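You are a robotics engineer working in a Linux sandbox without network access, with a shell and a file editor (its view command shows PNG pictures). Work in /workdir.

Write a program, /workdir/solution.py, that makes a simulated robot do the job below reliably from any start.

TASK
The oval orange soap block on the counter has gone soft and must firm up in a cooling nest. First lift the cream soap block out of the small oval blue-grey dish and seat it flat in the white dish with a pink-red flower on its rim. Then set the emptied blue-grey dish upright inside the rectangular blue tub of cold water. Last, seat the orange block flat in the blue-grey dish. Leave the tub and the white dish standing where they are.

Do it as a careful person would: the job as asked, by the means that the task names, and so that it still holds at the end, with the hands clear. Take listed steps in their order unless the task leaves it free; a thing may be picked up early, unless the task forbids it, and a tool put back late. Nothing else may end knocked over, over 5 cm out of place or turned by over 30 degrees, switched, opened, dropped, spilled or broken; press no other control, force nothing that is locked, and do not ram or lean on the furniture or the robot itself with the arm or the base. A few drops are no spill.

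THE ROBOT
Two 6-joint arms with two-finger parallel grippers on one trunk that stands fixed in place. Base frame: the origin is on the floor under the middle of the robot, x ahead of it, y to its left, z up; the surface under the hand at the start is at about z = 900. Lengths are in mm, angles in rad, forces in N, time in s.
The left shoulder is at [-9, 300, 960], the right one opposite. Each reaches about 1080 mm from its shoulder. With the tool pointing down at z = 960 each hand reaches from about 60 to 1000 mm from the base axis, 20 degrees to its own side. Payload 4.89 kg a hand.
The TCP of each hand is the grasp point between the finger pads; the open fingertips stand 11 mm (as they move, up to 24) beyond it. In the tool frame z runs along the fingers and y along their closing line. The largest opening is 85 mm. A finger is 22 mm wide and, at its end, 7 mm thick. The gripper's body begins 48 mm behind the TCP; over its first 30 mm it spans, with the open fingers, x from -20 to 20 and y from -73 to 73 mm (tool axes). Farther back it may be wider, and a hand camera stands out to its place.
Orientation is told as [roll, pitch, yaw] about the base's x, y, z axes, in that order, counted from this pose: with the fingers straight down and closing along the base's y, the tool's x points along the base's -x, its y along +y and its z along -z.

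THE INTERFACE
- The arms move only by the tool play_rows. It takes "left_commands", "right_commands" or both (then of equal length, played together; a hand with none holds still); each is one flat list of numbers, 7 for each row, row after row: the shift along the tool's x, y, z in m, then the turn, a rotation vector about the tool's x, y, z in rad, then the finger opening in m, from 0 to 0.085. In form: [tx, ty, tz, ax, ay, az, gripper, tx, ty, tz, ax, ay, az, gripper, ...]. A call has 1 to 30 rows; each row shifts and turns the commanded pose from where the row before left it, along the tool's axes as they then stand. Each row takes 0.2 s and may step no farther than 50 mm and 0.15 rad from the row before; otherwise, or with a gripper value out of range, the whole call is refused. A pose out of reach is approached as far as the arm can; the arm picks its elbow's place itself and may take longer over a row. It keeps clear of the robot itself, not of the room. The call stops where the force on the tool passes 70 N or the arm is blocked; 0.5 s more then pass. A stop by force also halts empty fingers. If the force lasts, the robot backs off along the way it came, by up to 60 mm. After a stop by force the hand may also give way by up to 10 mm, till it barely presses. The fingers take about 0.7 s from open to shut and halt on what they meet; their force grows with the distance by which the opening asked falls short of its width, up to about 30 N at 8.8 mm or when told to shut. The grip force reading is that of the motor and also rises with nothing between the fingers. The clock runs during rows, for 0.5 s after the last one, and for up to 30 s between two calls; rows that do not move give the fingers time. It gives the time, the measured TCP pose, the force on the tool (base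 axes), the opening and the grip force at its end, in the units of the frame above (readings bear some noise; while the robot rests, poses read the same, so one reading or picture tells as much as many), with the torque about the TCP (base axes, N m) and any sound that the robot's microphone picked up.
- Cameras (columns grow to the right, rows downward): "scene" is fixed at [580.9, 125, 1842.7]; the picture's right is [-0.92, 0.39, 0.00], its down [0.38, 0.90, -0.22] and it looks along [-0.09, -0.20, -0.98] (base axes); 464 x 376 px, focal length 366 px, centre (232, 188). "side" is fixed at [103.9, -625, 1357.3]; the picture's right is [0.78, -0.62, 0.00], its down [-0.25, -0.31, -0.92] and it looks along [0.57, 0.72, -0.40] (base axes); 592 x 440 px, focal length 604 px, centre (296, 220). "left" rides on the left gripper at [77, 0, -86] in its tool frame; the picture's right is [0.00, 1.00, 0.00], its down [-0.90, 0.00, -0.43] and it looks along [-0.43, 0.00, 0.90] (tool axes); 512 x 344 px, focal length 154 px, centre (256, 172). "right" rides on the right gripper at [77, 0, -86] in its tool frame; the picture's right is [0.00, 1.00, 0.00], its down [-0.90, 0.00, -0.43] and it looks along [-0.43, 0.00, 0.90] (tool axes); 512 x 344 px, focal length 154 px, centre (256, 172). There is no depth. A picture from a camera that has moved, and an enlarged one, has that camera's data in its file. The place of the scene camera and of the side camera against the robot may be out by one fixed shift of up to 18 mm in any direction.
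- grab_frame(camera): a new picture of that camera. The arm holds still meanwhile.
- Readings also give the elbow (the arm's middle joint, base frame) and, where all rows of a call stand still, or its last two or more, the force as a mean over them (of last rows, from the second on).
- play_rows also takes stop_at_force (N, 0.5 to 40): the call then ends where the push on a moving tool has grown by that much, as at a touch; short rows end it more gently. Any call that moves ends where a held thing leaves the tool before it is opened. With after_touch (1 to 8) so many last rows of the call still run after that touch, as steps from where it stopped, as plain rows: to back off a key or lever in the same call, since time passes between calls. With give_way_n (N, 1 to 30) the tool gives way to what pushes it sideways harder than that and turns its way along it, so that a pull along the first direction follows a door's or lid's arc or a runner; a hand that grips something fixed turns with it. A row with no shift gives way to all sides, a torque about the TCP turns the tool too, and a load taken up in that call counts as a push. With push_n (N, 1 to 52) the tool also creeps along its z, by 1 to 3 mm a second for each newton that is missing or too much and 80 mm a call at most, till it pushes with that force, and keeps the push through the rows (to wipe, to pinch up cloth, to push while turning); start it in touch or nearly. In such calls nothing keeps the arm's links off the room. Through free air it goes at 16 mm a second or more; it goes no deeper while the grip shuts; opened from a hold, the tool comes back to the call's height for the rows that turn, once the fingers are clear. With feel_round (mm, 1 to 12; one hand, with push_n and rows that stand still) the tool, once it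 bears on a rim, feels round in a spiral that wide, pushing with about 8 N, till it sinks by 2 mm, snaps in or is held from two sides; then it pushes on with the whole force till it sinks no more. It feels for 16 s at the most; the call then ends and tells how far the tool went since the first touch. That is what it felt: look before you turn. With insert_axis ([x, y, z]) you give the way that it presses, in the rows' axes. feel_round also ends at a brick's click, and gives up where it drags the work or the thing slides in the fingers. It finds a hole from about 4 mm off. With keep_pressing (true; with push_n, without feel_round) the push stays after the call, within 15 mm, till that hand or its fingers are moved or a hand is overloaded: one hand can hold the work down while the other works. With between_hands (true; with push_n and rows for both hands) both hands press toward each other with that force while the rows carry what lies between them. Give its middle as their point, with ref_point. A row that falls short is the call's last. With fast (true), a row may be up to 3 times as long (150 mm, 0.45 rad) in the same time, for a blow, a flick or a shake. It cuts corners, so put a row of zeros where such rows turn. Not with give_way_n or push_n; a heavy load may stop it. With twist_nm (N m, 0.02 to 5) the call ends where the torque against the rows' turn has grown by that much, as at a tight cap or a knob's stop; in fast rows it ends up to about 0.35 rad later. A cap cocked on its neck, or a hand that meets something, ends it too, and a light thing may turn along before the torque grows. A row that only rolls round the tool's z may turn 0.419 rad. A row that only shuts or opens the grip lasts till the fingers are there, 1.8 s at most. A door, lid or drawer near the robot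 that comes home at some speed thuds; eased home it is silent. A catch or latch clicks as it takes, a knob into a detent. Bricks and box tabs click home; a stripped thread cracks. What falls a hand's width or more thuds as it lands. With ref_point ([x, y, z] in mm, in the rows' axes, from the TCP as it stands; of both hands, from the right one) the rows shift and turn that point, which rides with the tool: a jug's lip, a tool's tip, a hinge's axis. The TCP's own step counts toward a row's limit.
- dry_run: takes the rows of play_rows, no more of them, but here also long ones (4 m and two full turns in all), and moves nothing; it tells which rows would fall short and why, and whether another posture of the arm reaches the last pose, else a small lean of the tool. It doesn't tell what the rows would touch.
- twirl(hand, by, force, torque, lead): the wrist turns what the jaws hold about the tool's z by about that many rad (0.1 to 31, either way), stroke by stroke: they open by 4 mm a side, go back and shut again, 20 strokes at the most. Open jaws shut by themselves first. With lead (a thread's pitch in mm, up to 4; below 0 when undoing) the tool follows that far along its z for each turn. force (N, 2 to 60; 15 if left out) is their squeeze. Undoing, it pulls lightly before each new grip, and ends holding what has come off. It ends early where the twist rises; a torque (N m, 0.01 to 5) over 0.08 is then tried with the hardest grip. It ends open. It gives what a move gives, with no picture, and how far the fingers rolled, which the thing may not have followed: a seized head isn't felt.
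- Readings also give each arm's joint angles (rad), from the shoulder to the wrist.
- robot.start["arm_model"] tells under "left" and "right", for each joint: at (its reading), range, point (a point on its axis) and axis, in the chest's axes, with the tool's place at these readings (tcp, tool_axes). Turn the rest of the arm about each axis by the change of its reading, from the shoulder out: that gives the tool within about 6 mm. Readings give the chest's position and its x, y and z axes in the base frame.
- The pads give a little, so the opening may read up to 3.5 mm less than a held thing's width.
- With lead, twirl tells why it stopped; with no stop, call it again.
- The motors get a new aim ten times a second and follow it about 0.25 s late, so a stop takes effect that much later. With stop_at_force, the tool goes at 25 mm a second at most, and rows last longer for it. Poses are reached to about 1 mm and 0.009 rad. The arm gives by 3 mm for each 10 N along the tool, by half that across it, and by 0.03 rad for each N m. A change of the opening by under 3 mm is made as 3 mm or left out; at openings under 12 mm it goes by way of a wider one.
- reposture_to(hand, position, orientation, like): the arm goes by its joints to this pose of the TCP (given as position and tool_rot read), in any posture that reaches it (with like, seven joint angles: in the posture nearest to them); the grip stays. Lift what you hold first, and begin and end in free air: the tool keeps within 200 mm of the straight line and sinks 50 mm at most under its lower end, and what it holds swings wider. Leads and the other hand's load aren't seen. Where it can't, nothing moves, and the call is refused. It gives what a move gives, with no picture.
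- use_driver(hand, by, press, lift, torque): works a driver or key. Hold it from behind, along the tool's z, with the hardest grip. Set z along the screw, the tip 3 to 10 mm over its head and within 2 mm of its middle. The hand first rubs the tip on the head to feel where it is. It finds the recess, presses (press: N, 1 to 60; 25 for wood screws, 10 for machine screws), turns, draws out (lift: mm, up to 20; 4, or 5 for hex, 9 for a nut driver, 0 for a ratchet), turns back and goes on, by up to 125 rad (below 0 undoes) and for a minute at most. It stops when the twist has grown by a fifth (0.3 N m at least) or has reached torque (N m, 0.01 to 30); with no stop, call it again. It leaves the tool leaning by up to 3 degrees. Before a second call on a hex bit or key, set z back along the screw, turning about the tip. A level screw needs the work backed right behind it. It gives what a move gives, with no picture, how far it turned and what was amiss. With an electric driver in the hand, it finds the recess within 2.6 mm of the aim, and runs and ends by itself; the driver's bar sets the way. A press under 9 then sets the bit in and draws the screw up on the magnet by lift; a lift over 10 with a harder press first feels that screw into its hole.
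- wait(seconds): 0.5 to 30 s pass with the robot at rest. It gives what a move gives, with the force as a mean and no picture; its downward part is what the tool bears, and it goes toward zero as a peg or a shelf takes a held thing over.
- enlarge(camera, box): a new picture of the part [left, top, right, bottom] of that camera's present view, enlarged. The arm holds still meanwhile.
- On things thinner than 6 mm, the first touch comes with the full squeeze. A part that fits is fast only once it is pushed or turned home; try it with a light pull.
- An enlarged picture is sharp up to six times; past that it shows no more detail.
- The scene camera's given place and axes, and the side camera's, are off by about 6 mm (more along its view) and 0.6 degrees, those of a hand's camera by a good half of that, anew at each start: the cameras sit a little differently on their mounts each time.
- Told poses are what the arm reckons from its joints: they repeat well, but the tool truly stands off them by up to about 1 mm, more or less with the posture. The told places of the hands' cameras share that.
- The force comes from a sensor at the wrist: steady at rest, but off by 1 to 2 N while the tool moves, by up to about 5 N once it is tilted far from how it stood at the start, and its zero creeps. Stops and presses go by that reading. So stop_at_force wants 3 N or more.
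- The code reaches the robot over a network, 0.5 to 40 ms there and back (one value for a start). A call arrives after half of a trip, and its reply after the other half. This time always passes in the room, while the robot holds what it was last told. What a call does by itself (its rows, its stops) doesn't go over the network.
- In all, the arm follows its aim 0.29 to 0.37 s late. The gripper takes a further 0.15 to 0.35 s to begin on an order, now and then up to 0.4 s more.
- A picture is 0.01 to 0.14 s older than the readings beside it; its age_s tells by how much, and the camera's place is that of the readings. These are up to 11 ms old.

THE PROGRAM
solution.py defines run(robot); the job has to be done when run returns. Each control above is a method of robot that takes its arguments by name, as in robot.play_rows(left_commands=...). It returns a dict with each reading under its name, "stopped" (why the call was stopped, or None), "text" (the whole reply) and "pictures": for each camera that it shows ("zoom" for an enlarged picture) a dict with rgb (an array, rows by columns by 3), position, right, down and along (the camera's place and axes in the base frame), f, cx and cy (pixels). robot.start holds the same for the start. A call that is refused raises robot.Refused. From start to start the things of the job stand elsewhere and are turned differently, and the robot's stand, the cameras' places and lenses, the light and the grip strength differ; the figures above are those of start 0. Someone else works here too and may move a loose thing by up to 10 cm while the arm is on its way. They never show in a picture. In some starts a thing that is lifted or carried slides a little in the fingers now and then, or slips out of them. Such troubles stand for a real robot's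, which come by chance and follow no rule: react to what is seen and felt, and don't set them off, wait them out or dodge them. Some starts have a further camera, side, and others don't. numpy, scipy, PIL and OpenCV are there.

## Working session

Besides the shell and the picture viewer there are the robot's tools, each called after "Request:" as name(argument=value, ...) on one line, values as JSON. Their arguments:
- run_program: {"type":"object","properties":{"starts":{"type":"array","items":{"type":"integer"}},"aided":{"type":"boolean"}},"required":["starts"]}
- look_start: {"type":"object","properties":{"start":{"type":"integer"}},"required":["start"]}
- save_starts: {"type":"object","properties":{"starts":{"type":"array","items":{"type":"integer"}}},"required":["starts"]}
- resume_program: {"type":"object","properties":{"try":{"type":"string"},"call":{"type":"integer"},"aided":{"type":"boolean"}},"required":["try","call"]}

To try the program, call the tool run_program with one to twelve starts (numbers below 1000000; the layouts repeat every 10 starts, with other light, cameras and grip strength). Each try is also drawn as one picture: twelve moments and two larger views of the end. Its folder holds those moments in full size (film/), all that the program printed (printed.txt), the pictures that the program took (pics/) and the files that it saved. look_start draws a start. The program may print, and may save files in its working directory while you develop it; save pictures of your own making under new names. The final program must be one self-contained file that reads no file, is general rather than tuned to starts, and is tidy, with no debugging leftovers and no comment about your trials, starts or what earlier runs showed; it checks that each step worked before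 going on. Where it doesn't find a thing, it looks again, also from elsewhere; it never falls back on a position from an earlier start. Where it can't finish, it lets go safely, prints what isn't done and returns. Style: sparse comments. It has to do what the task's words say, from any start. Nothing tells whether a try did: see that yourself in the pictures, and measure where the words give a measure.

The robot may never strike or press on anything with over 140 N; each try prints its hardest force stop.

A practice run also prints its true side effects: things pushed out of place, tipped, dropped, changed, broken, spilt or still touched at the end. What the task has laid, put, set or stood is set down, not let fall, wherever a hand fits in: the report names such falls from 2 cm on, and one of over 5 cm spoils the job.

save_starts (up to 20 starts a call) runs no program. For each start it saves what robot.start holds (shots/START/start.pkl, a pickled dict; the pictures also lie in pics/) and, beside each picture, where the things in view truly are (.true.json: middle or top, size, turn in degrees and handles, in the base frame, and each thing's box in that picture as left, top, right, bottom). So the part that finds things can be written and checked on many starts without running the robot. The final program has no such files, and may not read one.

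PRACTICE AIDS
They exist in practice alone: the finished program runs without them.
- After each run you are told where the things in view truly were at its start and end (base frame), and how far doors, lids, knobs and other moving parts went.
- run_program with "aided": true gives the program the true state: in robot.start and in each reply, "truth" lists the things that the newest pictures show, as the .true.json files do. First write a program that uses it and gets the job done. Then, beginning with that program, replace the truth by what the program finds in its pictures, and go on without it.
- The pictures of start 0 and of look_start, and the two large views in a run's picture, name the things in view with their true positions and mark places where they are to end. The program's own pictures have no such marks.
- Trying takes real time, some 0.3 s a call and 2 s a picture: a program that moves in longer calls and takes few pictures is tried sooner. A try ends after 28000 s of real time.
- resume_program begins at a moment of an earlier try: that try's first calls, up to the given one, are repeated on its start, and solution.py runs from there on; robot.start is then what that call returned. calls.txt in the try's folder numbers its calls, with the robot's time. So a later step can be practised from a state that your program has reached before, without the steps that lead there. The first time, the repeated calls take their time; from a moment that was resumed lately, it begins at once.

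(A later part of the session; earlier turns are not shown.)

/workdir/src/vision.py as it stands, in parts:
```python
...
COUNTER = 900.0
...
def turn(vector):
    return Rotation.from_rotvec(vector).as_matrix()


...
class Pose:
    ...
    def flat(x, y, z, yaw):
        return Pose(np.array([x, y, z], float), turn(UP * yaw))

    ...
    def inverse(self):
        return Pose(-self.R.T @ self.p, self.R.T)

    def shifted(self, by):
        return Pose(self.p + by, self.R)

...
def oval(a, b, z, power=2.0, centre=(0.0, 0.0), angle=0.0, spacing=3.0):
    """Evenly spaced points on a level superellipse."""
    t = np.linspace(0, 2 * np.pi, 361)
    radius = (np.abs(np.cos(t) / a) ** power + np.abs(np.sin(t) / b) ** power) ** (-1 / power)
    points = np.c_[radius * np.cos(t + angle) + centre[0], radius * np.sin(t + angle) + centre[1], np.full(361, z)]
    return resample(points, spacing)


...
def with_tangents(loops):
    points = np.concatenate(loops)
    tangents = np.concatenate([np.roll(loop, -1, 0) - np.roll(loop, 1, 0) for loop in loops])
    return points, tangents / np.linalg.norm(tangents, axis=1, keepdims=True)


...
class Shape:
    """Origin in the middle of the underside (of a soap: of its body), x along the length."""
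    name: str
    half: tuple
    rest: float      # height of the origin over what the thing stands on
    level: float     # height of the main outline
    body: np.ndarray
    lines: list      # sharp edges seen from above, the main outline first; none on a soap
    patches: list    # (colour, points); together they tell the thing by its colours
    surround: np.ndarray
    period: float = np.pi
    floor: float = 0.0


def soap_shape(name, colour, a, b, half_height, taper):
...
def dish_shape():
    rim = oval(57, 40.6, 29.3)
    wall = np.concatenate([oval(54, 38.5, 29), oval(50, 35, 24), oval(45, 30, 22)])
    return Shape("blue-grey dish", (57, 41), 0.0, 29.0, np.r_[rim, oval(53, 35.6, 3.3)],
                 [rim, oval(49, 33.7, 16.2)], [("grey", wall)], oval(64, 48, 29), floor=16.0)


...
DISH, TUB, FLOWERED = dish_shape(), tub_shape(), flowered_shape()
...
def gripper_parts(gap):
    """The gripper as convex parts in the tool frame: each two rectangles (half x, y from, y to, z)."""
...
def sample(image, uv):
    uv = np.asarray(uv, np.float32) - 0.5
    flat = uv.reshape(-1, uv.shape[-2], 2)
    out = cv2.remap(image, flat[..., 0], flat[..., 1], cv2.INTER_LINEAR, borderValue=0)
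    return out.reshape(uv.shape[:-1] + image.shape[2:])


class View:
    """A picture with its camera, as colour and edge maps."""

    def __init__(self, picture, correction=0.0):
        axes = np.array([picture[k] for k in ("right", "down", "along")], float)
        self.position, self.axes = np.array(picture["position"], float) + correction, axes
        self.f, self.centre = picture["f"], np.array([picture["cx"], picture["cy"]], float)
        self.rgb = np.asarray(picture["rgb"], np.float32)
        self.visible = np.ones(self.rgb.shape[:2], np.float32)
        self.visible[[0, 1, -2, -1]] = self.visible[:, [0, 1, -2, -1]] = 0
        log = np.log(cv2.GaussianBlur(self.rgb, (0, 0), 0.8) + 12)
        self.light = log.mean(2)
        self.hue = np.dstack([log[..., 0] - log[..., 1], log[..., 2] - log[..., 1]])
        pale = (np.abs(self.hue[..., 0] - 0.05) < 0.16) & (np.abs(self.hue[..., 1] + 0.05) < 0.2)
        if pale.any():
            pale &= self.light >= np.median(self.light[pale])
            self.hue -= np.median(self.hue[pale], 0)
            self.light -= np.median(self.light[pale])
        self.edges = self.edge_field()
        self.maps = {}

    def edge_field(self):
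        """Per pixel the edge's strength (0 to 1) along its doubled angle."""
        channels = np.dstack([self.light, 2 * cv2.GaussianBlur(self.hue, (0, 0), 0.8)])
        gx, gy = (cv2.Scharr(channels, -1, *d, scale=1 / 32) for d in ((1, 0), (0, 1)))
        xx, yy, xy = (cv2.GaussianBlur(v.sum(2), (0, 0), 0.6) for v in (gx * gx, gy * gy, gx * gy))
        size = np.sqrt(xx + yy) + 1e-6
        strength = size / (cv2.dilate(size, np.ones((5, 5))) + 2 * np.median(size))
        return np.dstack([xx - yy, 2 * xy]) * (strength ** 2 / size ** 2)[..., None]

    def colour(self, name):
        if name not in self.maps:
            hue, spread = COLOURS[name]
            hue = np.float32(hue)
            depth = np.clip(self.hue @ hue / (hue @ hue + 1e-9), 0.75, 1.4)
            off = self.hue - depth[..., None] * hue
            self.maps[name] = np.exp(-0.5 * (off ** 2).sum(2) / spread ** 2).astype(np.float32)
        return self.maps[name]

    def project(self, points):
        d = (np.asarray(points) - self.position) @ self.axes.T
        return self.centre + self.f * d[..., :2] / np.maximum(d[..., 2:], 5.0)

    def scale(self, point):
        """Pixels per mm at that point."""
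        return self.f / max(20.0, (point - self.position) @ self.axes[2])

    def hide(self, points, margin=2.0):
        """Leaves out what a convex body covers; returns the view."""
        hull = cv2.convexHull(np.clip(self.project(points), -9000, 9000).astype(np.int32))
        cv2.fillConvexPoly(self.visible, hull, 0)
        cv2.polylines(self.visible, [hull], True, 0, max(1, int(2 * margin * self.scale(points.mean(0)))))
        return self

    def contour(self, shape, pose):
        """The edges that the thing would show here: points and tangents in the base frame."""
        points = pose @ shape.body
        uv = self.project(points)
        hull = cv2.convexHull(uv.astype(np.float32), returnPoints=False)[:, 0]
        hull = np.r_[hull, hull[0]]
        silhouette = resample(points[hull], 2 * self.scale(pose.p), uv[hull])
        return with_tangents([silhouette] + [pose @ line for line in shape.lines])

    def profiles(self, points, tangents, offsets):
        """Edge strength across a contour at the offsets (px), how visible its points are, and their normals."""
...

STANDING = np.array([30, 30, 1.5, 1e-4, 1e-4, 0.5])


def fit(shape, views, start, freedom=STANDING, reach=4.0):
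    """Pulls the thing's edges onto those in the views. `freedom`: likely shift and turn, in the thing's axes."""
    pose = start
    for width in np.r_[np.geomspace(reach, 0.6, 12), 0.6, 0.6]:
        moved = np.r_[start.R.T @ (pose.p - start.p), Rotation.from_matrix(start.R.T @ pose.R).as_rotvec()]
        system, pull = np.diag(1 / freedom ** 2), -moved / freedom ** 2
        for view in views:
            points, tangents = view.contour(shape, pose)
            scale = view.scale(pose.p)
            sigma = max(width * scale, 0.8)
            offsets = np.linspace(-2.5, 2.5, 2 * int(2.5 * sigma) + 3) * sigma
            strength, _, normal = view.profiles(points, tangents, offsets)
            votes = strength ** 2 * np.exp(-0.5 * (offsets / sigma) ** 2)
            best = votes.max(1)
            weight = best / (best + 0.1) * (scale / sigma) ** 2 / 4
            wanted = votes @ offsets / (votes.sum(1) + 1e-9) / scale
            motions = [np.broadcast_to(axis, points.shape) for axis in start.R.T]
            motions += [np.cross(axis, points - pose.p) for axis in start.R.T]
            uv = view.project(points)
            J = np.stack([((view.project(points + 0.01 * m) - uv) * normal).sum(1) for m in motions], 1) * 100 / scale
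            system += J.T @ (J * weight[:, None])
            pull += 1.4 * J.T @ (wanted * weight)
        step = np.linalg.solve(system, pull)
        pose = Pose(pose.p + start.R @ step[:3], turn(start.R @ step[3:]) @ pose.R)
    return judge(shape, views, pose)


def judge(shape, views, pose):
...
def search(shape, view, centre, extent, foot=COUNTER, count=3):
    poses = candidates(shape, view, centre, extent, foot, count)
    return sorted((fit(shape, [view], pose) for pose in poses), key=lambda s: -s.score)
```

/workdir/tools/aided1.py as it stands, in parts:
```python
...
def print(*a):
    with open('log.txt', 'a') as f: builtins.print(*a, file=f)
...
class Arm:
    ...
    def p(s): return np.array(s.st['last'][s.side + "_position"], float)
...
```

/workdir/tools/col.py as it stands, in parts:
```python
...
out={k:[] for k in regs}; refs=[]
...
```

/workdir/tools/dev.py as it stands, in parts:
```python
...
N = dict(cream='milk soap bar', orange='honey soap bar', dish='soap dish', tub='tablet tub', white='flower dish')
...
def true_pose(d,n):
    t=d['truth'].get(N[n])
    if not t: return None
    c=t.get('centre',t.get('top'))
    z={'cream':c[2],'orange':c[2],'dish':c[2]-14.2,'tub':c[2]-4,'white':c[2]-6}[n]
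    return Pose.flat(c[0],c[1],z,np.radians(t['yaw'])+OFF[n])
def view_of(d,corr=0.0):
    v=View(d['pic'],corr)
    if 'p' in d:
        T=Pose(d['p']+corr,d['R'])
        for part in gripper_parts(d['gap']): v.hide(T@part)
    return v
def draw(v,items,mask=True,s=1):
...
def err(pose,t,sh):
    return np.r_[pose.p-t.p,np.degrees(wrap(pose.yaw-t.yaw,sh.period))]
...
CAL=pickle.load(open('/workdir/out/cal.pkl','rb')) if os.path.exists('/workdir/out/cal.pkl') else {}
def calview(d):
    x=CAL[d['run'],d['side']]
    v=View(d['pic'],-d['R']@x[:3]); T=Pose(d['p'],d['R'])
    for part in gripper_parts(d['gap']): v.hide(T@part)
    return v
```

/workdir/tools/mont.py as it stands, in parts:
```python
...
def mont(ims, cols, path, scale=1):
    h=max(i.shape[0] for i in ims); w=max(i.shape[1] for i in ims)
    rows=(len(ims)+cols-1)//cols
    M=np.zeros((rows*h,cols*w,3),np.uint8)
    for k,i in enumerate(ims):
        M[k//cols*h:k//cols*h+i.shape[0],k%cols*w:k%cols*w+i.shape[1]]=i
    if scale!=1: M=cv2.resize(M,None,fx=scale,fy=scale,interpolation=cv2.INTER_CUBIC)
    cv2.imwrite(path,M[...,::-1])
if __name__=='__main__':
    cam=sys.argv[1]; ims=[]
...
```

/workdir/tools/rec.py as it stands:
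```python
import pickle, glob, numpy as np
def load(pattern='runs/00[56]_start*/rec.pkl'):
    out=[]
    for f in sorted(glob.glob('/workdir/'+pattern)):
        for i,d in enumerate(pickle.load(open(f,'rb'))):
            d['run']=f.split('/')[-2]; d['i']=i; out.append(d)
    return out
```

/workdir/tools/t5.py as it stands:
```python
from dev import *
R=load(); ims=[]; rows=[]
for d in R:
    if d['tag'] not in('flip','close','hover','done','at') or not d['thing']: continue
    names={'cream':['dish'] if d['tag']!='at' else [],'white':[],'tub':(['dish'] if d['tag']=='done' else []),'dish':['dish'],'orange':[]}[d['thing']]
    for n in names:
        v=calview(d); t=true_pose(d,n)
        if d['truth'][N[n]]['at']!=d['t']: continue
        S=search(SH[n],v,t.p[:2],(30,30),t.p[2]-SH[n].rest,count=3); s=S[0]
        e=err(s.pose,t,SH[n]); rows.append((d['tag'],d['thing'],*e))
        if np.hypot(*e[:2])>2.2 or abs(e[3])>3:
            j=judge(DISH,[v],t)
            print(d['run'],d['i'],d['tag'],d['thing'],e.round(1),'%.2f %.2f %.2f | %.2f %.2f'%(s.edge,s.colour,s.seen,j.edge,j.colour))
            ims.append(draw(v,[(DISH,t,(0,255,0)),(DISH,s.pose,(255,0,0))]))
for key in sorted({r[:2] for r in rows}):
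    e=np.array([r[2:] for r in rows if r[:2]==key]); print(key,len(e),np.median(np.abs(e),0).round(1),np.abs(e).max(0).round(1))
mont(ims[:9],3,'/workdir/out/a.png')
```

View /workdir/out/a.png

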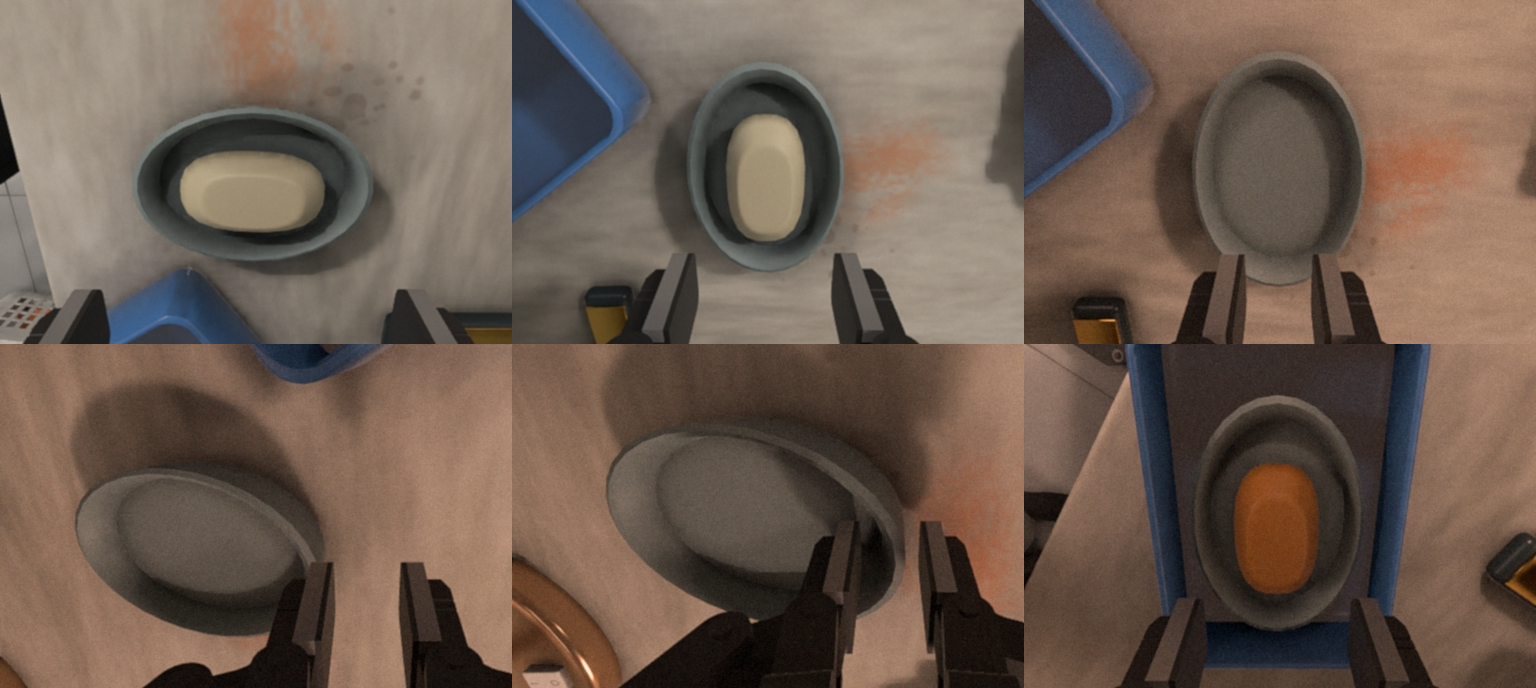

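```bash
cd /workdir; python - <<'E'
s=open('src/vision.py').read()
a=s.index('class View:'); b=s.index('    def edge_field')
s=s[:a]+'''class View:
    """A picture with its camera, as colour and edge maps. `cast` is the counter's hue in that camera."""

    def __init__(self, picture, cast=None, correction=0.0):
        axes = np.array([picture[k] for k in ("right", "down", "along")], float)
        self.position, self.axes = np.array(picture["position"], float) + correction, axes
        self.f, self.centre = picture["f"], np.array([picture["cx"], picture["cy"]], float)
        self.rgb = np.asarray(picture["rgb"], np.float32)
        self.visible = np.zeros(self.rgb.shape[:2], np.float32)
        self.visible[2:-2, 2:-2] = 1
        log = np.log(cv2.GaussianBlur(self.rgb, (0, 0), 0.8) + 12)
        self.light = log.mean(2)
        self.hue = np.dstack([log[..., 0] - log[..., 1], log[..., 2] - log[..., 1]])
        self.cast = self.commonest_hue() if cast is None else cast
        bare = np.linalg.norm(self.hue - self.cast, axis=2) < 0.06
        if bare.mean() > 0.05:
            bare &= self.light >= np.median(self.light[bare])
            self.hue -= np.median(self.hue[bare], 0)
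            self.light -= np.median(self.light[bare])
        else:
            self.hue -= self.cast
        self.edges = self.edge_field()
        self.maps = {}

    def commonest_hue(self):
        """Of the brighter half of the working area."""
        xs, ys = np.meshgrid(np.arange(480, 800, 8), np.arange(-500, 500, 8))
        uv = self.project(np.c_[xs.ravel(), ys.ravel(), np.full(xs.size, COUNTER)])
        uv = uv[sample(self.visible, uv) > 0.99]
        light = sample(self.light, uv)
        hues = sample(self.hue, uv)[light >= np.median(light)]
        hue = np.median(hues, 0)
        for spread in (0.1, 0.05, 0.03):
            hue = np.average(hues, 0, np.exp(-0.5 * ((hues - hue) ** 2).sum(1) / spread ** 2) + 1e-12)
        return hue.astype(np.float32)

'''+s[b:]
s=s.replace('''        return with_tangents([silhouette] + [pose @ line for line in shape.lines])
''','''        points, tangents = with_tangents([silhouette] + [pose @ line for line in shape.lines])
        if shape.opening is None:
            return points, tangents
        a, b, z = shape.opening
        local, eye = pose.inverse() @ points, pose.inverse() @ self.position
        crossing = local + (eye - local) * ((z - local[:, 2]) / (eye[2] - local[:, 2]))[:, None]
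        hidden = (local[:, 2] < z - 5) & (np.hypot(crossing[:, 0] / a, crossing[:, 1] / b) > 1)
        hidden[:len(silhouette)] = False
        return points[~hidden], tangents[~hidden]
''')
s=s.replace('''    floor: float = 0.0
''','''    floor: float = 0.0
    opening: tuple = None  # the oval through which lower lines are seen
''')
s=s.replace('''[rim, oval(49, 33.7, 16.2)], [("grey", wall)], oval(64, 48, 29), floor=16.0)''','''[rim, oval(53.5, 37.2, 29.3), oval(49, 33.7, 16.2)], [("grey", wall)], oval(64, 48, 29),
                 floor=16.0, opening=(52, 36, 29))''')
s=s.replace('''def fit(shape, views, start, freedom=STANDING, reach=4.0):
    """Pulls the thing's edges onto those in the views. `freedom`: likely shift and turn, in the thing's axes."""
    pose = start
    for width in np.r_[np.geomspace(reach, 0.6, 12), 0.6, 0.6]:
        moved = np.r_[start.R.T @ (pose.p - start.p), Rotation.from_matrix(start.R.T @ pose.R).as_rotvec()]
''','''def fit(shape, views, start, freedom=STANDING, reach=4.0, pivot=np.zeros(3)):
    """Pulls the thing's edges onto those in the views.

    `freedom` is the likely shift of `pivot` and the likely turn about it, in the thing's axes.
    """
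    pose = start
    for width in np.r_[np.geomspace(reach, 0.6, 12), 0.6, 0.6]:
        centre = pose @ pivot
        moved = np.r_[start.R.T @ (centre - start @ pivot), Rotation.from_matrix(start.R.T @ pose.R).as_rotvec()]
''')
s=s.replace("np.cross(axis, points - pose.p) for","np.cross(axis, points - centre) for")
s=s.replace('''        pose = Pose(pose.p + start.R @ step[:3], turn(start.R @ step[3:]) @ pose.R)
''','''        R = turn(start.R @ step[3:]) @ pose.R
        pose = Pose(centre + start.R @ step[:3] - R @ pivot, R)
''')
open('src/vision.py','w').write(s)
d=open('tools/dev.py').read()
d=d.replace("v=View(d['pic'],corr)","v=View(d['pic'],cast(d),corr)").replace("v=View(d['pic'],-d['R']@x[:3])","v=View(d['pic'],cast(d),-d['R']@x[:3])")
d+='''
CAST={}
_load=load
def load(*a):
    R=_load(*a)
    for d in R:
        k=d['run'],d.get('side','scene')
        if k not in CAST and d['tag'] in('survey','scene'): CAST[k]=View(d['pic']).cast
    return R
def cast(d): return CAST[d['run'],d.get('side','scene')]
'''
open('tools/dev.py','w').write(d)
E
cd tools; python t2.py; python t5.py | tail -8; python - <<'E'
from dev import *
R=load()
for k,v in CAST.items(): print(k,v.round(2),end='; ')
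ims=[]
for d in R:
    if d['tag']=='survey' and d['run'] in('005_start0','006_start8','006_start5'):
        v=view_of(d); ims+= [d['pic']['rgb']]; 
        m=v.colour('bare'); ims.append(np.dstack([m*255]*3).astype(np.uint8))
mont(ims,4,'/workdir/out/a.png',0.9)
E
```

```text
cream 50 median [-0.2  0.1  0.2  0. ] p90 [0.7 0.7 0.7 0.4] max [1.2 1.4 1.3 0.7] edge [0.5  0.58 0.67] col [0.91 0.94 0.97]
orange 34 median [ 0.4  0.  -0.8  0. ] p90 [1.3 0.8 2.1 1. ] max [2.1 5.5 3.8 1.7] edge [0.57 0.61 0.72] col [0.79 0.89 0.93]
dish 90 median [ 0.   0.2 -0.3  0.2] p90 [2.5 1.2 2.9 2.7] max [10.   9.5  4.7  5.4] edge [0.25 0.33 0.44] col [0.73 0.87 0.94]
tub 30 median [ 0.3 -0.2  0.2  0. ] p90 [1.5 1.3 1.  0.6] max [1.7 2.7 3.8 0.7] edge [0.53 0.58 0.67] col [0.9  0.93 0.96]
white 30 median [0.1 0.  0.5 0.6] p90 [0.9 1.2 1.6 1. ] max [1.3 1.6 2.3 1.6] edge [0.49 0.52 0.56] col [0.45 0.58 0.79]
('at', 'dish') 13 [1.7 1.5 2.6 1.1] [4.  2.5 3.7 1.6]
('close', 'cream') 10 [1.6 0.2 1.8 0.5] [2.  1.1 3.6 3.7]
('close', 'dish') 15 [1.9 0.6 1.2 0.4] [3.1 1.1 2.9 3.6]
('done', 'dish') 10 [0.5 1.  0.9 0.4] [1.6 3.2 3.1 2.8]
('done', 'tub') 10 [1.1 1.2 1.1 0.7] [1.8 3.  2.2 2. ]
('flip', 'dish') 20 [1.3 0.5 0.3 1. ] [2.1 2.1 1.9 3.1]
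('hover', 'cream') 10 [1.6 0.1 0.7 0.4] [1.9 0.7 2.5 2.2]
('hover', 'dish') 15 [0.9 1.  1.4 0.9] [9.4 9.6 3.6 3.3]
('005_start0', 'left') [ 0.1  -0.11]; ('005_start0', 'right') [ 0.07 -0.1 ]; ('005_start0', 'scene') [ 0.09 -0.11]; ('005_start1', 'left') [ 0.07 -0.14]; ('005_start1', 'right') [ 0.06 -0.13]; ('005_start1', 'scene') [ 0.09 -0.14]; ('005_start2', 'left') [ 0.07 -0.05]; ('005_start2', 'right') [ 0.01 -0.04]; ('005_start2', 'scene') [ 0.03 -0.04]; ('005_start3', 'left') [ 0.02 -0.05]; ('005_start3', 'right') [-0.01 -0.06]; ('005_start3', 'scene') [ 0.07 -0.06]; ('006_start4', 'left') [ 0.04 -0.02]; ('006_start4', 'right') [ 0.02 -0.05]; ('006_start4', 'scene') [ 0.02 -0.01]; ('006_start5', 'left') [ 0.04 -0.03]; ('006_start5', 'right') [ 0.01 -0.  ]; ('006_start5', 'scene') [ 0.07 -0.06]; ('006_start6', 'left') [ 0.04 -0.07]; ('006_start6', 'right') [ 0.03 -0.04]; ('006_start6', 'scene') [ 0.04 -0.08]; ('006_start7', 'left') [-0.03  0.04]; ('006_start7', 'right') [-0.01 -0.  ]; ('006_start7', 'scene') [ 0.02 -0.02]; ('006_start8', 'left') [ 0.07 -0.09]; ('006_start8', 'right') [ 0.23 -0.18]; ('006_start8', 'scene') [ 0.06 -0.07]; ('006_start9', 'left') [ 0.01 -0.05]; ('006_start9', 'right') [-0.02 -0.02]; ('006_start9', 'scene') [ 0.04 -0.04]; 
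```

View /workdir/out/a.png

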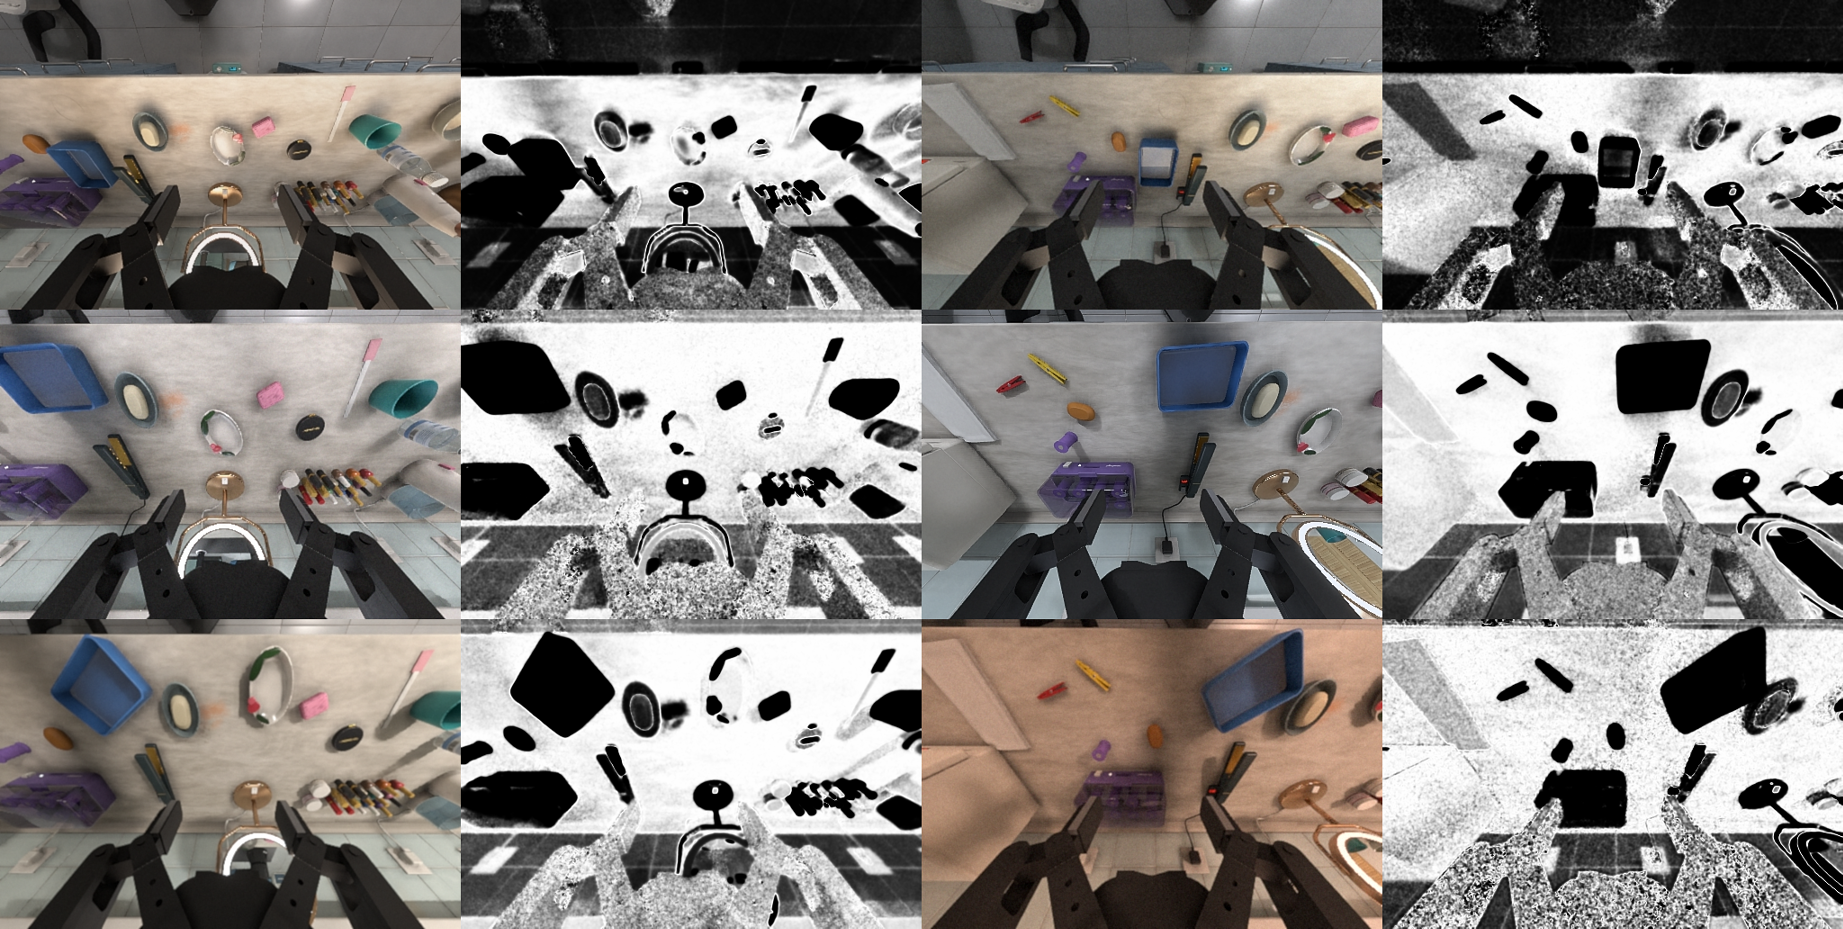

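```bash
cd /workdir/tools; cat > t7.py <<'E'
from dev import *
import dataclasses as dc
R=load()
def b(q,sp=4):
    rim=oval(q[0],q[1],q[2])
    return dc.replace(DISH,body=np.r_[rim,oval(q[3],q[4],q[5]),oval(q[6],q[7],q[8])],lines=[oval(q[0],q[1],q[2],spacing=sp),oval(q[9],q[10],q[11],spacing=sp),oval(q[12],q[13],q[14],spacing=sp)])
obs=[]
for d in R:
    if (d['tag'],d['thing']) not in [('flip','dish'),('close','dish'),('hover','dish'),('at','dish'),('close','cream'),('hover','cream'),('done','tub'),('done','dish')]: continue
    if d['truth'][N['dish']]['at']!=d['t']: continue
    v=calview(d); t=true_pose(d,'dish')
    if judge(DISH,[v],t).edge<0.2: continue
    v.rgb=v.hue=v.light=None; v.maps={}
    obs.append(dict(v=v,t=t,tag=d['tag']+d['thing']))
V.judge=lambda sh,views,pose: pose
def sc(sh,O):
    tot=0
    for o in O:
        v=o['v']; s,vis,_=v.profiles(*v.contour(sh,o['pose']),np.array([-.8,0,.8])); tot+=s.mean(1).sum()/vis.sum()
    return tot/len(O)
q=np.array([57,40.6,29.3,56,39,14,53,35.6,3.3,53.5,37.2,29.3,49,33.7,16.2])
O=obs[::2]
for rnd,step in enumerate((1,1,.6,.3,.2)):
    sh=b(q)
    for o in O: o['pose']=fit(sh,[o['v']],o['t'],np.array([.25,.25,.15,1e-4,1e-4,.004]),reach=1.5)
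    best=sc(sh,O)
    for k in range(len(q)):
        for sg in (1,-1):
            for _ in range(3):
                r=q.copy(); r[k]+=sg*step; s=sc(b(r),O)
                if s>best+1e-4: best,q=s,r
                else: break
    print(round(best,3),q.round(1).tolist(),flush=True)
sh=b(q,3)
for tag in sorted({o['tag'] for o in obs}):
    e=np.array([err(fit(sh,[o['v']],o['t'].shifted(np.random.uniform(-3,3,3)*[1,1,0])),o['t'],sh) for o in obs if o['tag']==tag])
    print(tag,len(e),e.mean(0).round(1),np.abs(e).max(0).round(1))
E
time python t7.py
```

```text
0.294 [58.0, 40.6, 29.3, 53.0, 37.0, 14.0, 53.0, 35.6, 3.3, 54.5, 38.2, 32.3, 49.0, 33.7, 15.2]
0.33 [58.0, 40.6, 29.3, 53.0, 37.0, 14.0, 52.0, 35.6, 3.3, 55.5, 38.2, 31.3, 50.0, 33.7, 15.2]
0.335 [58.6, 40.6, 29.3, 53.0, 37.0, 14.0, 52.0, 35.6, 3.3, 55.5, 38.8, 31.3, 50.0, 33.7, 15.2]
0.345 [58.6, 40.6, 29.3, 53.0, 37.0, 14.0, 51.7, 35.6, 3.3, 55.8, 38.8, 31.3, 50.0, 33.7, 14.6]
0.346 [58.8, 40.6, 29.3, 53.0, 37.0, 14.0, 51.7, 35.6, 3.5, 55.8, 38.8, 31.5, 50.2, 33.7, 14.4]
atdish 12 [-0.6 -0.4  0.7  0. ] [2.1 2.5 1.6 0.6]
closecream 10 [ 0.1 -0.4 -1.7  0.1] [2.4 1.2 4.3 3.4]
closedish 15 [-0.4 -0.1  0.5  0.6] [1.5 1.3 2.5 3.5]
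donedish 9 [ 0.5 -0.2 -0.1  0.2] [2.8 1.6 2.8 2.7]
donetub 10 [0.2 0.2 0.2 0.4] [ 4.1  4.6  4.3 13.4]
flipdish 20 [-0.1 -0.4 -1.7  0.4] [2.  2.2 4.4 3.3]
hovercream 10 [ 0.4 -0.3 -2.1  0.5] [3.  1.  3.7 2.6]
hoverdish 13 [-0.4 -0.5  0.9  0.3] [2.2 2.1 2.2 1.8]
real	0m11.797s
user	0m11.641s
sys	0m0.360s
```

```bash
cd /workdir/tools; cat > t8.py <<'E'
from dev import *
import dataclasses as dc
R=load(); ims=[]
pick=[('005_start1',23),('005_start1',21),('005_start1',5),('005_start3',26),('005_start3',24),('005_start3',6)]
for run,i in pick:
    d=[d for d in R if d['run']==run and d['i']==i][0]
    v=calview(d); t=true_pose(d,'dish')
    c=v.project(t.p+[0,0,22]); r=66*v.scale(t.p+[0,0,25]); k=310/r
    M=np.float32([[k,0,310-c[0]*k],[0,k,290-c[1]*k]])
    im=cv2.warpAffine(np.clip(v.rgb*min(2.5,240/np.percentile(v.rgb,80)),0,255).astype(np.uint8),M+np.float32([[0,0,k/2-.5],[0,0,k/2-.5]]),(620,580),flags=cv2.INTER_CUBIC)
    for u in v.project(v.contour(DISH,t)[0])[::3]:
        u=M@np.r_[u,1]; cv2.circle(im,(int(u[0]),int(u[1])),1,(255,0,0),-1)
    ims.append(im); print(d['truth'][N['dish']]['centre'],d['truth'][N['dish']]['yaw'])
mont(ims,3,'/workdir/out/a.png')
E
python t8.py
```

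```text
[530.0, 120.0, 914.0] 90.0
[530.0, 120.0, 914.0] 90.0
[530.0, 120.0, 914.0] 90.0
[557.0, 122.0, 914.0] 91.0
[557.0, 122.0, 914.0] 91.0
[580.0, 70.0, 914.0] 90.0
```

View /workdir/out/a.png

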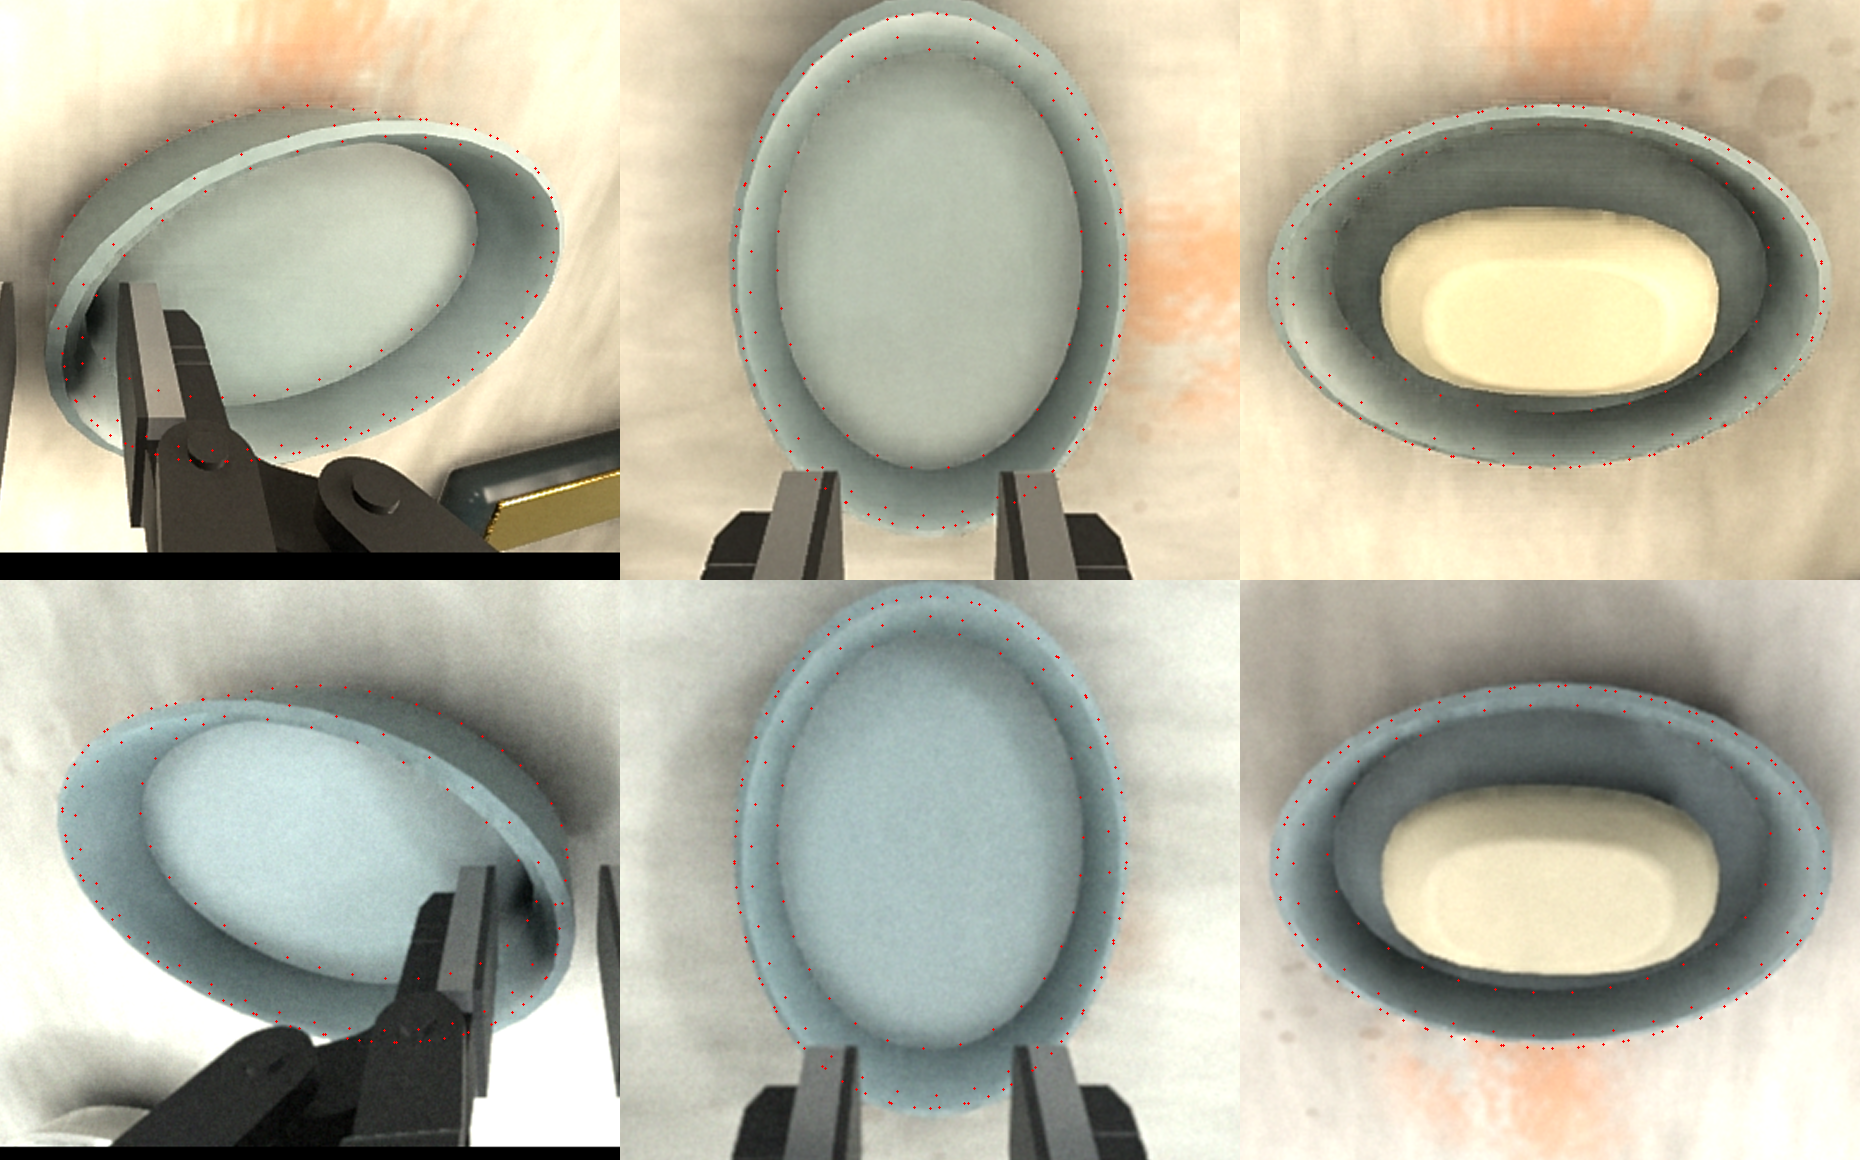

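```bash
cd /workdir; python - <<'E'
s=open('src/vision.py').read()
s=s.replace("rim = oval(57, 40.6, 29.3)","rim = oval(58.8, 40.7, 29.3)")
s=s.replace("(57, 41), 0.0, 29.0, np.r_[rim, oval(53, 35.6, 3.3)]","(58, 41), 0.0, 30.0, np.r_[rim, oval(52, 35.6, 3.4)]")
s=s.replace("[rim, oval(53.5, 37.2, 29.3), oval(49, 33.7, 16.2)]","[rim, oval(55.6, 38.5, 31.3), oval(50, 33.7, 15)]").replace("oval(64, 48, 29)","oval(66, 48, 29)").replace("opening=(52, 36, 29)","opening=(54, 37, 31)")
open('src/vision.py','w').write(s)
E
cd tools; cat > t9.py <<'E'
from dev import *
import importlib, types
R=load()
src=open('/workdir/src/vision.py').read()
def variant(*reps):
    s=src
    for a,b in reps:
        assert a in s,a
        s=s.replace(a,b)
    m=types.ModuleType('m'); sys.modules['m']=m; exec(s,m.__dict__); return m
def test(m,label):
    rng=np.random.default_rng(0); out={}
    sh=dict(cream=m.CREAM,orange=m.ORANGE,dish=m.DISH,tub=m.TUB,white=m.FLOWERED)
    for d in R:
        if d['tag'] not in('flip','close','hover','done','at') or not d['thing']: continue
        if (d['run'],d['i']) in (('005_start3',22),('006_start8',22)): continue
        names={'cream':['cream','dish'],'white':['white']+(['cream'] if d['tag']=='done' else []),'tub':['tub']+(['dish'] if d['tag']=='done' else []),'dish':['dish']+(['orange'] if d['tag']=='done' else ['cream'] if d['tag']=='flip' else []),'orange':['orange']}[d['thing']]
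        x=CAL[d['run'],d['side']]; v=m.View(d['pic'],cast(d),-d['R']@x[:3]); T=Pose(d['p'],d['R'])
        for part in gripper_parts(d['gap']): v.hide(T@part)
        for n in names:
            if d['truth'][N[n]]['at']!=d['t'] and n not in ('tub','white'): continue
            t=true_pose(d,n); s0=m.Pose.flat(*(t.p+rng.uniform(-2,2,3)*[1,1,0]),t.yaw+rng.uniform(-.08,.08))
            s=m.fit(sh[n],[v],s0); e=err(s.pose,t,sh[n]); out.setdefault(n,[]).append([np.hypot(*e[:2]),abs(e[2]),abs(e[3]),s.edge])
    print(label)
    for n,e in out.items():
        e=np.array(e); print('  ',n,len(e),'mean',e.mean(0).round(2),'p95',np.percentile(e[:,:3],95,axis=0).round(1),'max',e[:,:3].max(0).round(1),'minedge %.2f'%e[:,3].min())
if __name__=='__main__':
    test(variant(),'base')
    test(variant(('2 * cv2.GaussianBlur(self.hue','4 * cv2.GaussianBlur(self.hue')),'hue4')
    test(variant(('np.geomspace(reach, 0.6, 12)','np.geomspace(reach, 0.6, 24)')),'it24')
    test(variant(('np.geomspace(reach, 0.6, 12)','np.geomspace(reach*.6, 0.6, 20)')),'reach2.4')
    test(variant(('[30, 30, 1.5,','[30, 30, 0.3,')),'z fixed')
E
python t2.py; time python t9.py
```

```text
cream 50 median [-0.1  0.1  0.4  0. ] p90 [0.6 0.8 1.  0.4] max [1.  1.7 1.6 0.7] edge [0.5  0.58 0.67] col [0.91 0.94 0.97]
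orange 34 median [ 0.4 -0.1 -1.   0. ] p90 [1.3 0.8 1.9 1. ] max [2.1 5.5 4.  1.7] edge [0.57 0.61 0.72] col [0.79 0.89 0.93]
dish 90 median [ 0.1  0.1 -0.7  0.1] p90 [1.8 1.3 2.6 2.5] max [10.5  9.2  7.8  8.6] edge [0.28 0.36 0.48] col [0.76 0.87 0.93]
tub 30 median [ 0.1 -0.3  0.2  0. ] p90 [1.5 1.2 0.8 0.6] max [2.1 2.5 3.4 0.7] edge [0.53 0.58 0.67] col [0.9  0.93 0.96]
white 30 median [0.  0.  0.7 0.6] p90 [0.9 1.1 1.7 1. ] max [1.2 1.6 2.  1.6] edge [0.49 0.52 0.56] col [0.45 0.58 0.79]
base
   white 30 mean [0.91 0.84 0.61 0.56] p95 [1.7 1.7 1.2] max [2.1 1.7 1.3] minedge 0.49
   dish 111 mean [1.2  1.43 0.74 0.47] p95 [3.  3.5 3.1] max [ 5.   4.9 10.9] minedge 0.27
   cream 60 mean [0.52 0.41 0.23 0.64] p95 [1.2 1.  0.5] max [1.7 1.1 0.7] minedge 0.50
   tub 30 mean [1.17 0.49 0.27 0.65] p95 [2.1 1.  0.6] max [2.5 3.1 0.7] minedge 0.53
   orange 44 mean [0.77 0.9  0.44 0.7 ] p95 [1.5 1.6 1.1] max [6.4 2.6 2. ] minedge 0.51
hue4
   white 30 mean [0.88 0.82 0.61 0.54] p95 [1.7 1.7 1.2] max [1.8 1.9 1.2] minedge 0.46
   dish 111 mean [0.9  1.03 0.48 0.46] p95 [2.3 1.9 1.3] max [ 3.9  3.7 13.8] minedge 0.23
   cream 60 mean [0.5  0.58 0.21 0.65] p95 [1.1 1.1 0.5] max [1.9 1.5 0.6] minedge 0.48
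   tub 30 mean [1.13 0.44 0.28 0.68] p95 [2.  0.9 0.7] max [2.5 1.2 0.8] minedge 0.55
   orange 44 mean [0.79 0.94 0.47 0.73] p95 [1.6 1.8 1.2] max [6.4 2.7 2.1] minedge 0.54
it24
   white 30 mean [0.91 0.84 0.59 0.56] p95 [1.7 1.7 1.1] max [2.2 1.8 1.2] minedge 0.49
   dish 111 mean [1.18 1.4  0.71 0.47] p95 [3.  3.6 3.2] max [ 5.   4.9 10.8] minedge 0.27
   cream 60 mean [0.52 0.41 0.23 0.64] p95 [1.2 1.  0.5] max [1.7 1.1 0.7] minedge 0.50
   tub 30 mean [1.17 0.5  0.27 0.65] p95 [2.2 1.  0.6] max [2.5 3.3 0.7] minedge 0.53
   orange 44 mean [0.77 0.9  0.44 0.7 ] p95 [1.5 1.6 1.1] max [6.4 2.6 2. ] minedge 0.51
reach2.4
   white 30 mean [0.91 0.84 0.59 0.56] p95 [1.7 1.7 1.1] max [2.3 1.8 1.1] minedge 0.49
   dish 111 mean [1.04 1.29 0.5  0.47] p95 [2.8 3.1 2.1] max [4.2 4.9 3.4] minedge 0.28
   cream 60 mean [0.52 0.41 0.23 0.64] p95 [1.2 1.  0.5] max [1.7 1.1 0.7] minedge 0.50
   tub 30 mean [1.17 0.51 0.27 0.65] p95 [2.2 1.  0.6] max [2.5 3.3 0.7] minedge 0.53
   orange 44 mean [0.77 0.9  0.44 0.7 ] p95 [1.5 1.6 1.1] max [6.4 2.6 2. ] minedge 0.51
z fixed
   white 30 mean [0.84 0.32 0.59 0.56] p95 [1.5 0.7 1.2] max [2.5 0.7 1.3] minedge 0.49
   dish 111 mean [0.93 0.48 0.6  0.47] p95 [2.5 1.1 2.3] max [3.1 1.8 8.2] minedge 0.27
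   cream 60 mean [0.55 0.06 0.23 0.64] p95 [1.2 0.2 0.5] max [1.7 0.3 0.7] minedge 0.50
   tub 30 mean [1.19 0.28 0.27 0.65] p95 [2.2 0.5 0.7] max [2.6 0.8 0.7] minedge 0.53
   orange 44 mean [0.81 0.13 0.45 0.7 ] p95 [1.4 0.4 1.1] max [7.  0.4 2.3] minedge 0.52
real	0m48.624s
user	0m48.061s
sys	0m0.764s
```

```bash
cd /workdir; sed -i 's/2 \* cv2.GaussianBlur(self.hue/3.5 * cv2.GaussianBlur(self.hue/; s/reach=4.0, pivot/reach=2.5, pivot/; s/\[30, 30, 1.5,/[30, 30, 0.6,/' src/vision.py; cd tools; python t2.py; cat > t10.py <<'E'
from dev import *
R=load(); ims=[]
for d in R:
    if (d['tag'],d['thing']) in [('done','tub'),('done','dish')]:
        v=calview(d); t=true_pose(d,'dish')
        S=search(DISH,v,t.p[:2],(40,40),904); s=S[0]
        print(d['run'],d['tag'],d['thing'],err(s.pose,t,DISH).round(1),[(round(float(x.edge),2),round(float(x.colour),2)) for x in S])
        if d['thing']=='tub': ims.append(draw(v,[(DISH,s.pose,(255,0,0))]))
mont(ims[:9],3,'/workdir/out/a.png')
E
python t10.py
```

```text
cream 50 median [-0.   0.1  0.5 -0. ] p90 [0.7 0.7 1.1 0.4] max [0.9 1.8 2.  0.6] edge [0.48 0.58 0.67] col [0.91 0.94 0.97]
orange 34 median [ 0.5 -0.1 -1.1  0.1] p90 [1.4 0.8 2.3 1. ] max [2.2 5.5 4.1 1.8] edge [0.6  0.65 0.75] col [0.8  0.89 0.93]
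dish 90 median [ 0.1  0.1 -0.5  0. ] p90 [1.5 1.1 1.9 0.9] max [10.   8.7  3.8  5.1] edge [0.25 0.34 0.47] col [0.76 0.87 0.93]
tub 30 median [ 0.3 -0.2  0.2  0. ] p90 [1.4 1.2 0.8 0.6] max [1.5 2.4 1.3 0.8] edge [0.55 0.59 0.7 ] col [0.9  0.92 0.97]
white 30 median [0.  0.  0.5 0.6] p90 [0.8 1.1 1.6 1.1] max [1.4 1.5 2.4 1.2] edge [0.46 0.5  0.55] col [0.45 0.58 0.79]
005_start0 done tub [-0.1 -0.1  0.8 -0.2] [(0.3, 0.91), (0.19, 0.67), (0.14, 0.58)]
005_start0 done dish [-0.2  0.1  1.3 -0.3] [(0.28, 0.81), (0.18, 0.79), (0.16, 0.67)]
005_start1 done tub [ 0.6  0.2  0.2 -2.7] [(0.49, 0.98), (0.31, 0.72), (0.26, 0.63)]
005_start1 done dish [ 1.2 -0.2 -0.5 -0.7] [(0.49, 0.94), (0.36, 0.88), (0.3, 0.82)]
005_start2 done tub [ 2.2 -1.1 -0.8  0.1] [(0.42, 0.89), (0.29, 0.62), (0.25, 0.59)]
005_start2 done dish [ 2.2 -1.1 -1.   0.7] [(0.38, 0.78), (0.23, 0.76), (0.24, 0.49)]
005_start3 done tub [ 2.2  0.1 -0.2 -1.5] [(0.26, 0.96), (0.19, 0.69), (0.14, 0.62)]
005_start3 done dish [ 1.5  0.  -0.  -1.2] [(0.25, 0.93), (0.16, 0.79), (0.17, 0.55)]
006_start4 done tub [-1.6 -1.5  0.7 -0.2] [(0.44, 0.97), (0.27, 0.69), (0.23, 0.67)]
006_start4 done dish [-1.5 -1.6  1.1 -0. ] [(0.4, 0.78), (0.28, 0.67), (0.27, 0.66)]
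006_start5 done tub [-0.3  0.1  0.5  0.1] [(0.4, 0.93), (0.25, 0.68), (0.21, 0.6)]
006_start5 done dish [-0.2  0.2  0.9  0. ] [(0.39, 0.93), (0.27, 0.79), (0.24, 0.54)]
006_start6 done tub [-0.3  1.4  0.6  0.8] [(0.37, 0.94), (0.21, 0.67), (0.19, 0.58)]
006_start6 done dish [-0.5  1.2  1.1  0.4] [(0.33, 0.9), (0.23, 0.75), (0.21, 0.57)]
006_start7 done tub [ 0.4  1.2  0.3 -0.2] [(0.45, 0.89), (0.29, 0.68), (0.29, 0.63)]
006_start7 done dish [-0.1  1.3  0.4 -0.2] [(0.45, 0.76), (0.35, 0.72), (0.28, 0.49)]
006_start8 done tub [ 0.2  0.7  0.3 -0.7] [(0.28, 0.91), (0.2, 0.83), (0.18, 0.66)]
006_start8 done dish [-0.   0.4  1.1 -0.9] [(0.25, 0.85), (0.16, 0.71), (0.16, 0.5)]
006_start9 done tub [ 0.6 -0.1 -0.4  2.3] [(0.45, 0.94), (0.28, 0.7), (0.23, 0.61)]
006_start9 done dish [ 1.1  0.4 -0.4  1.3] [(0.43, 0.9), (0.27, 0.81), (0.25, 0.56)]
```

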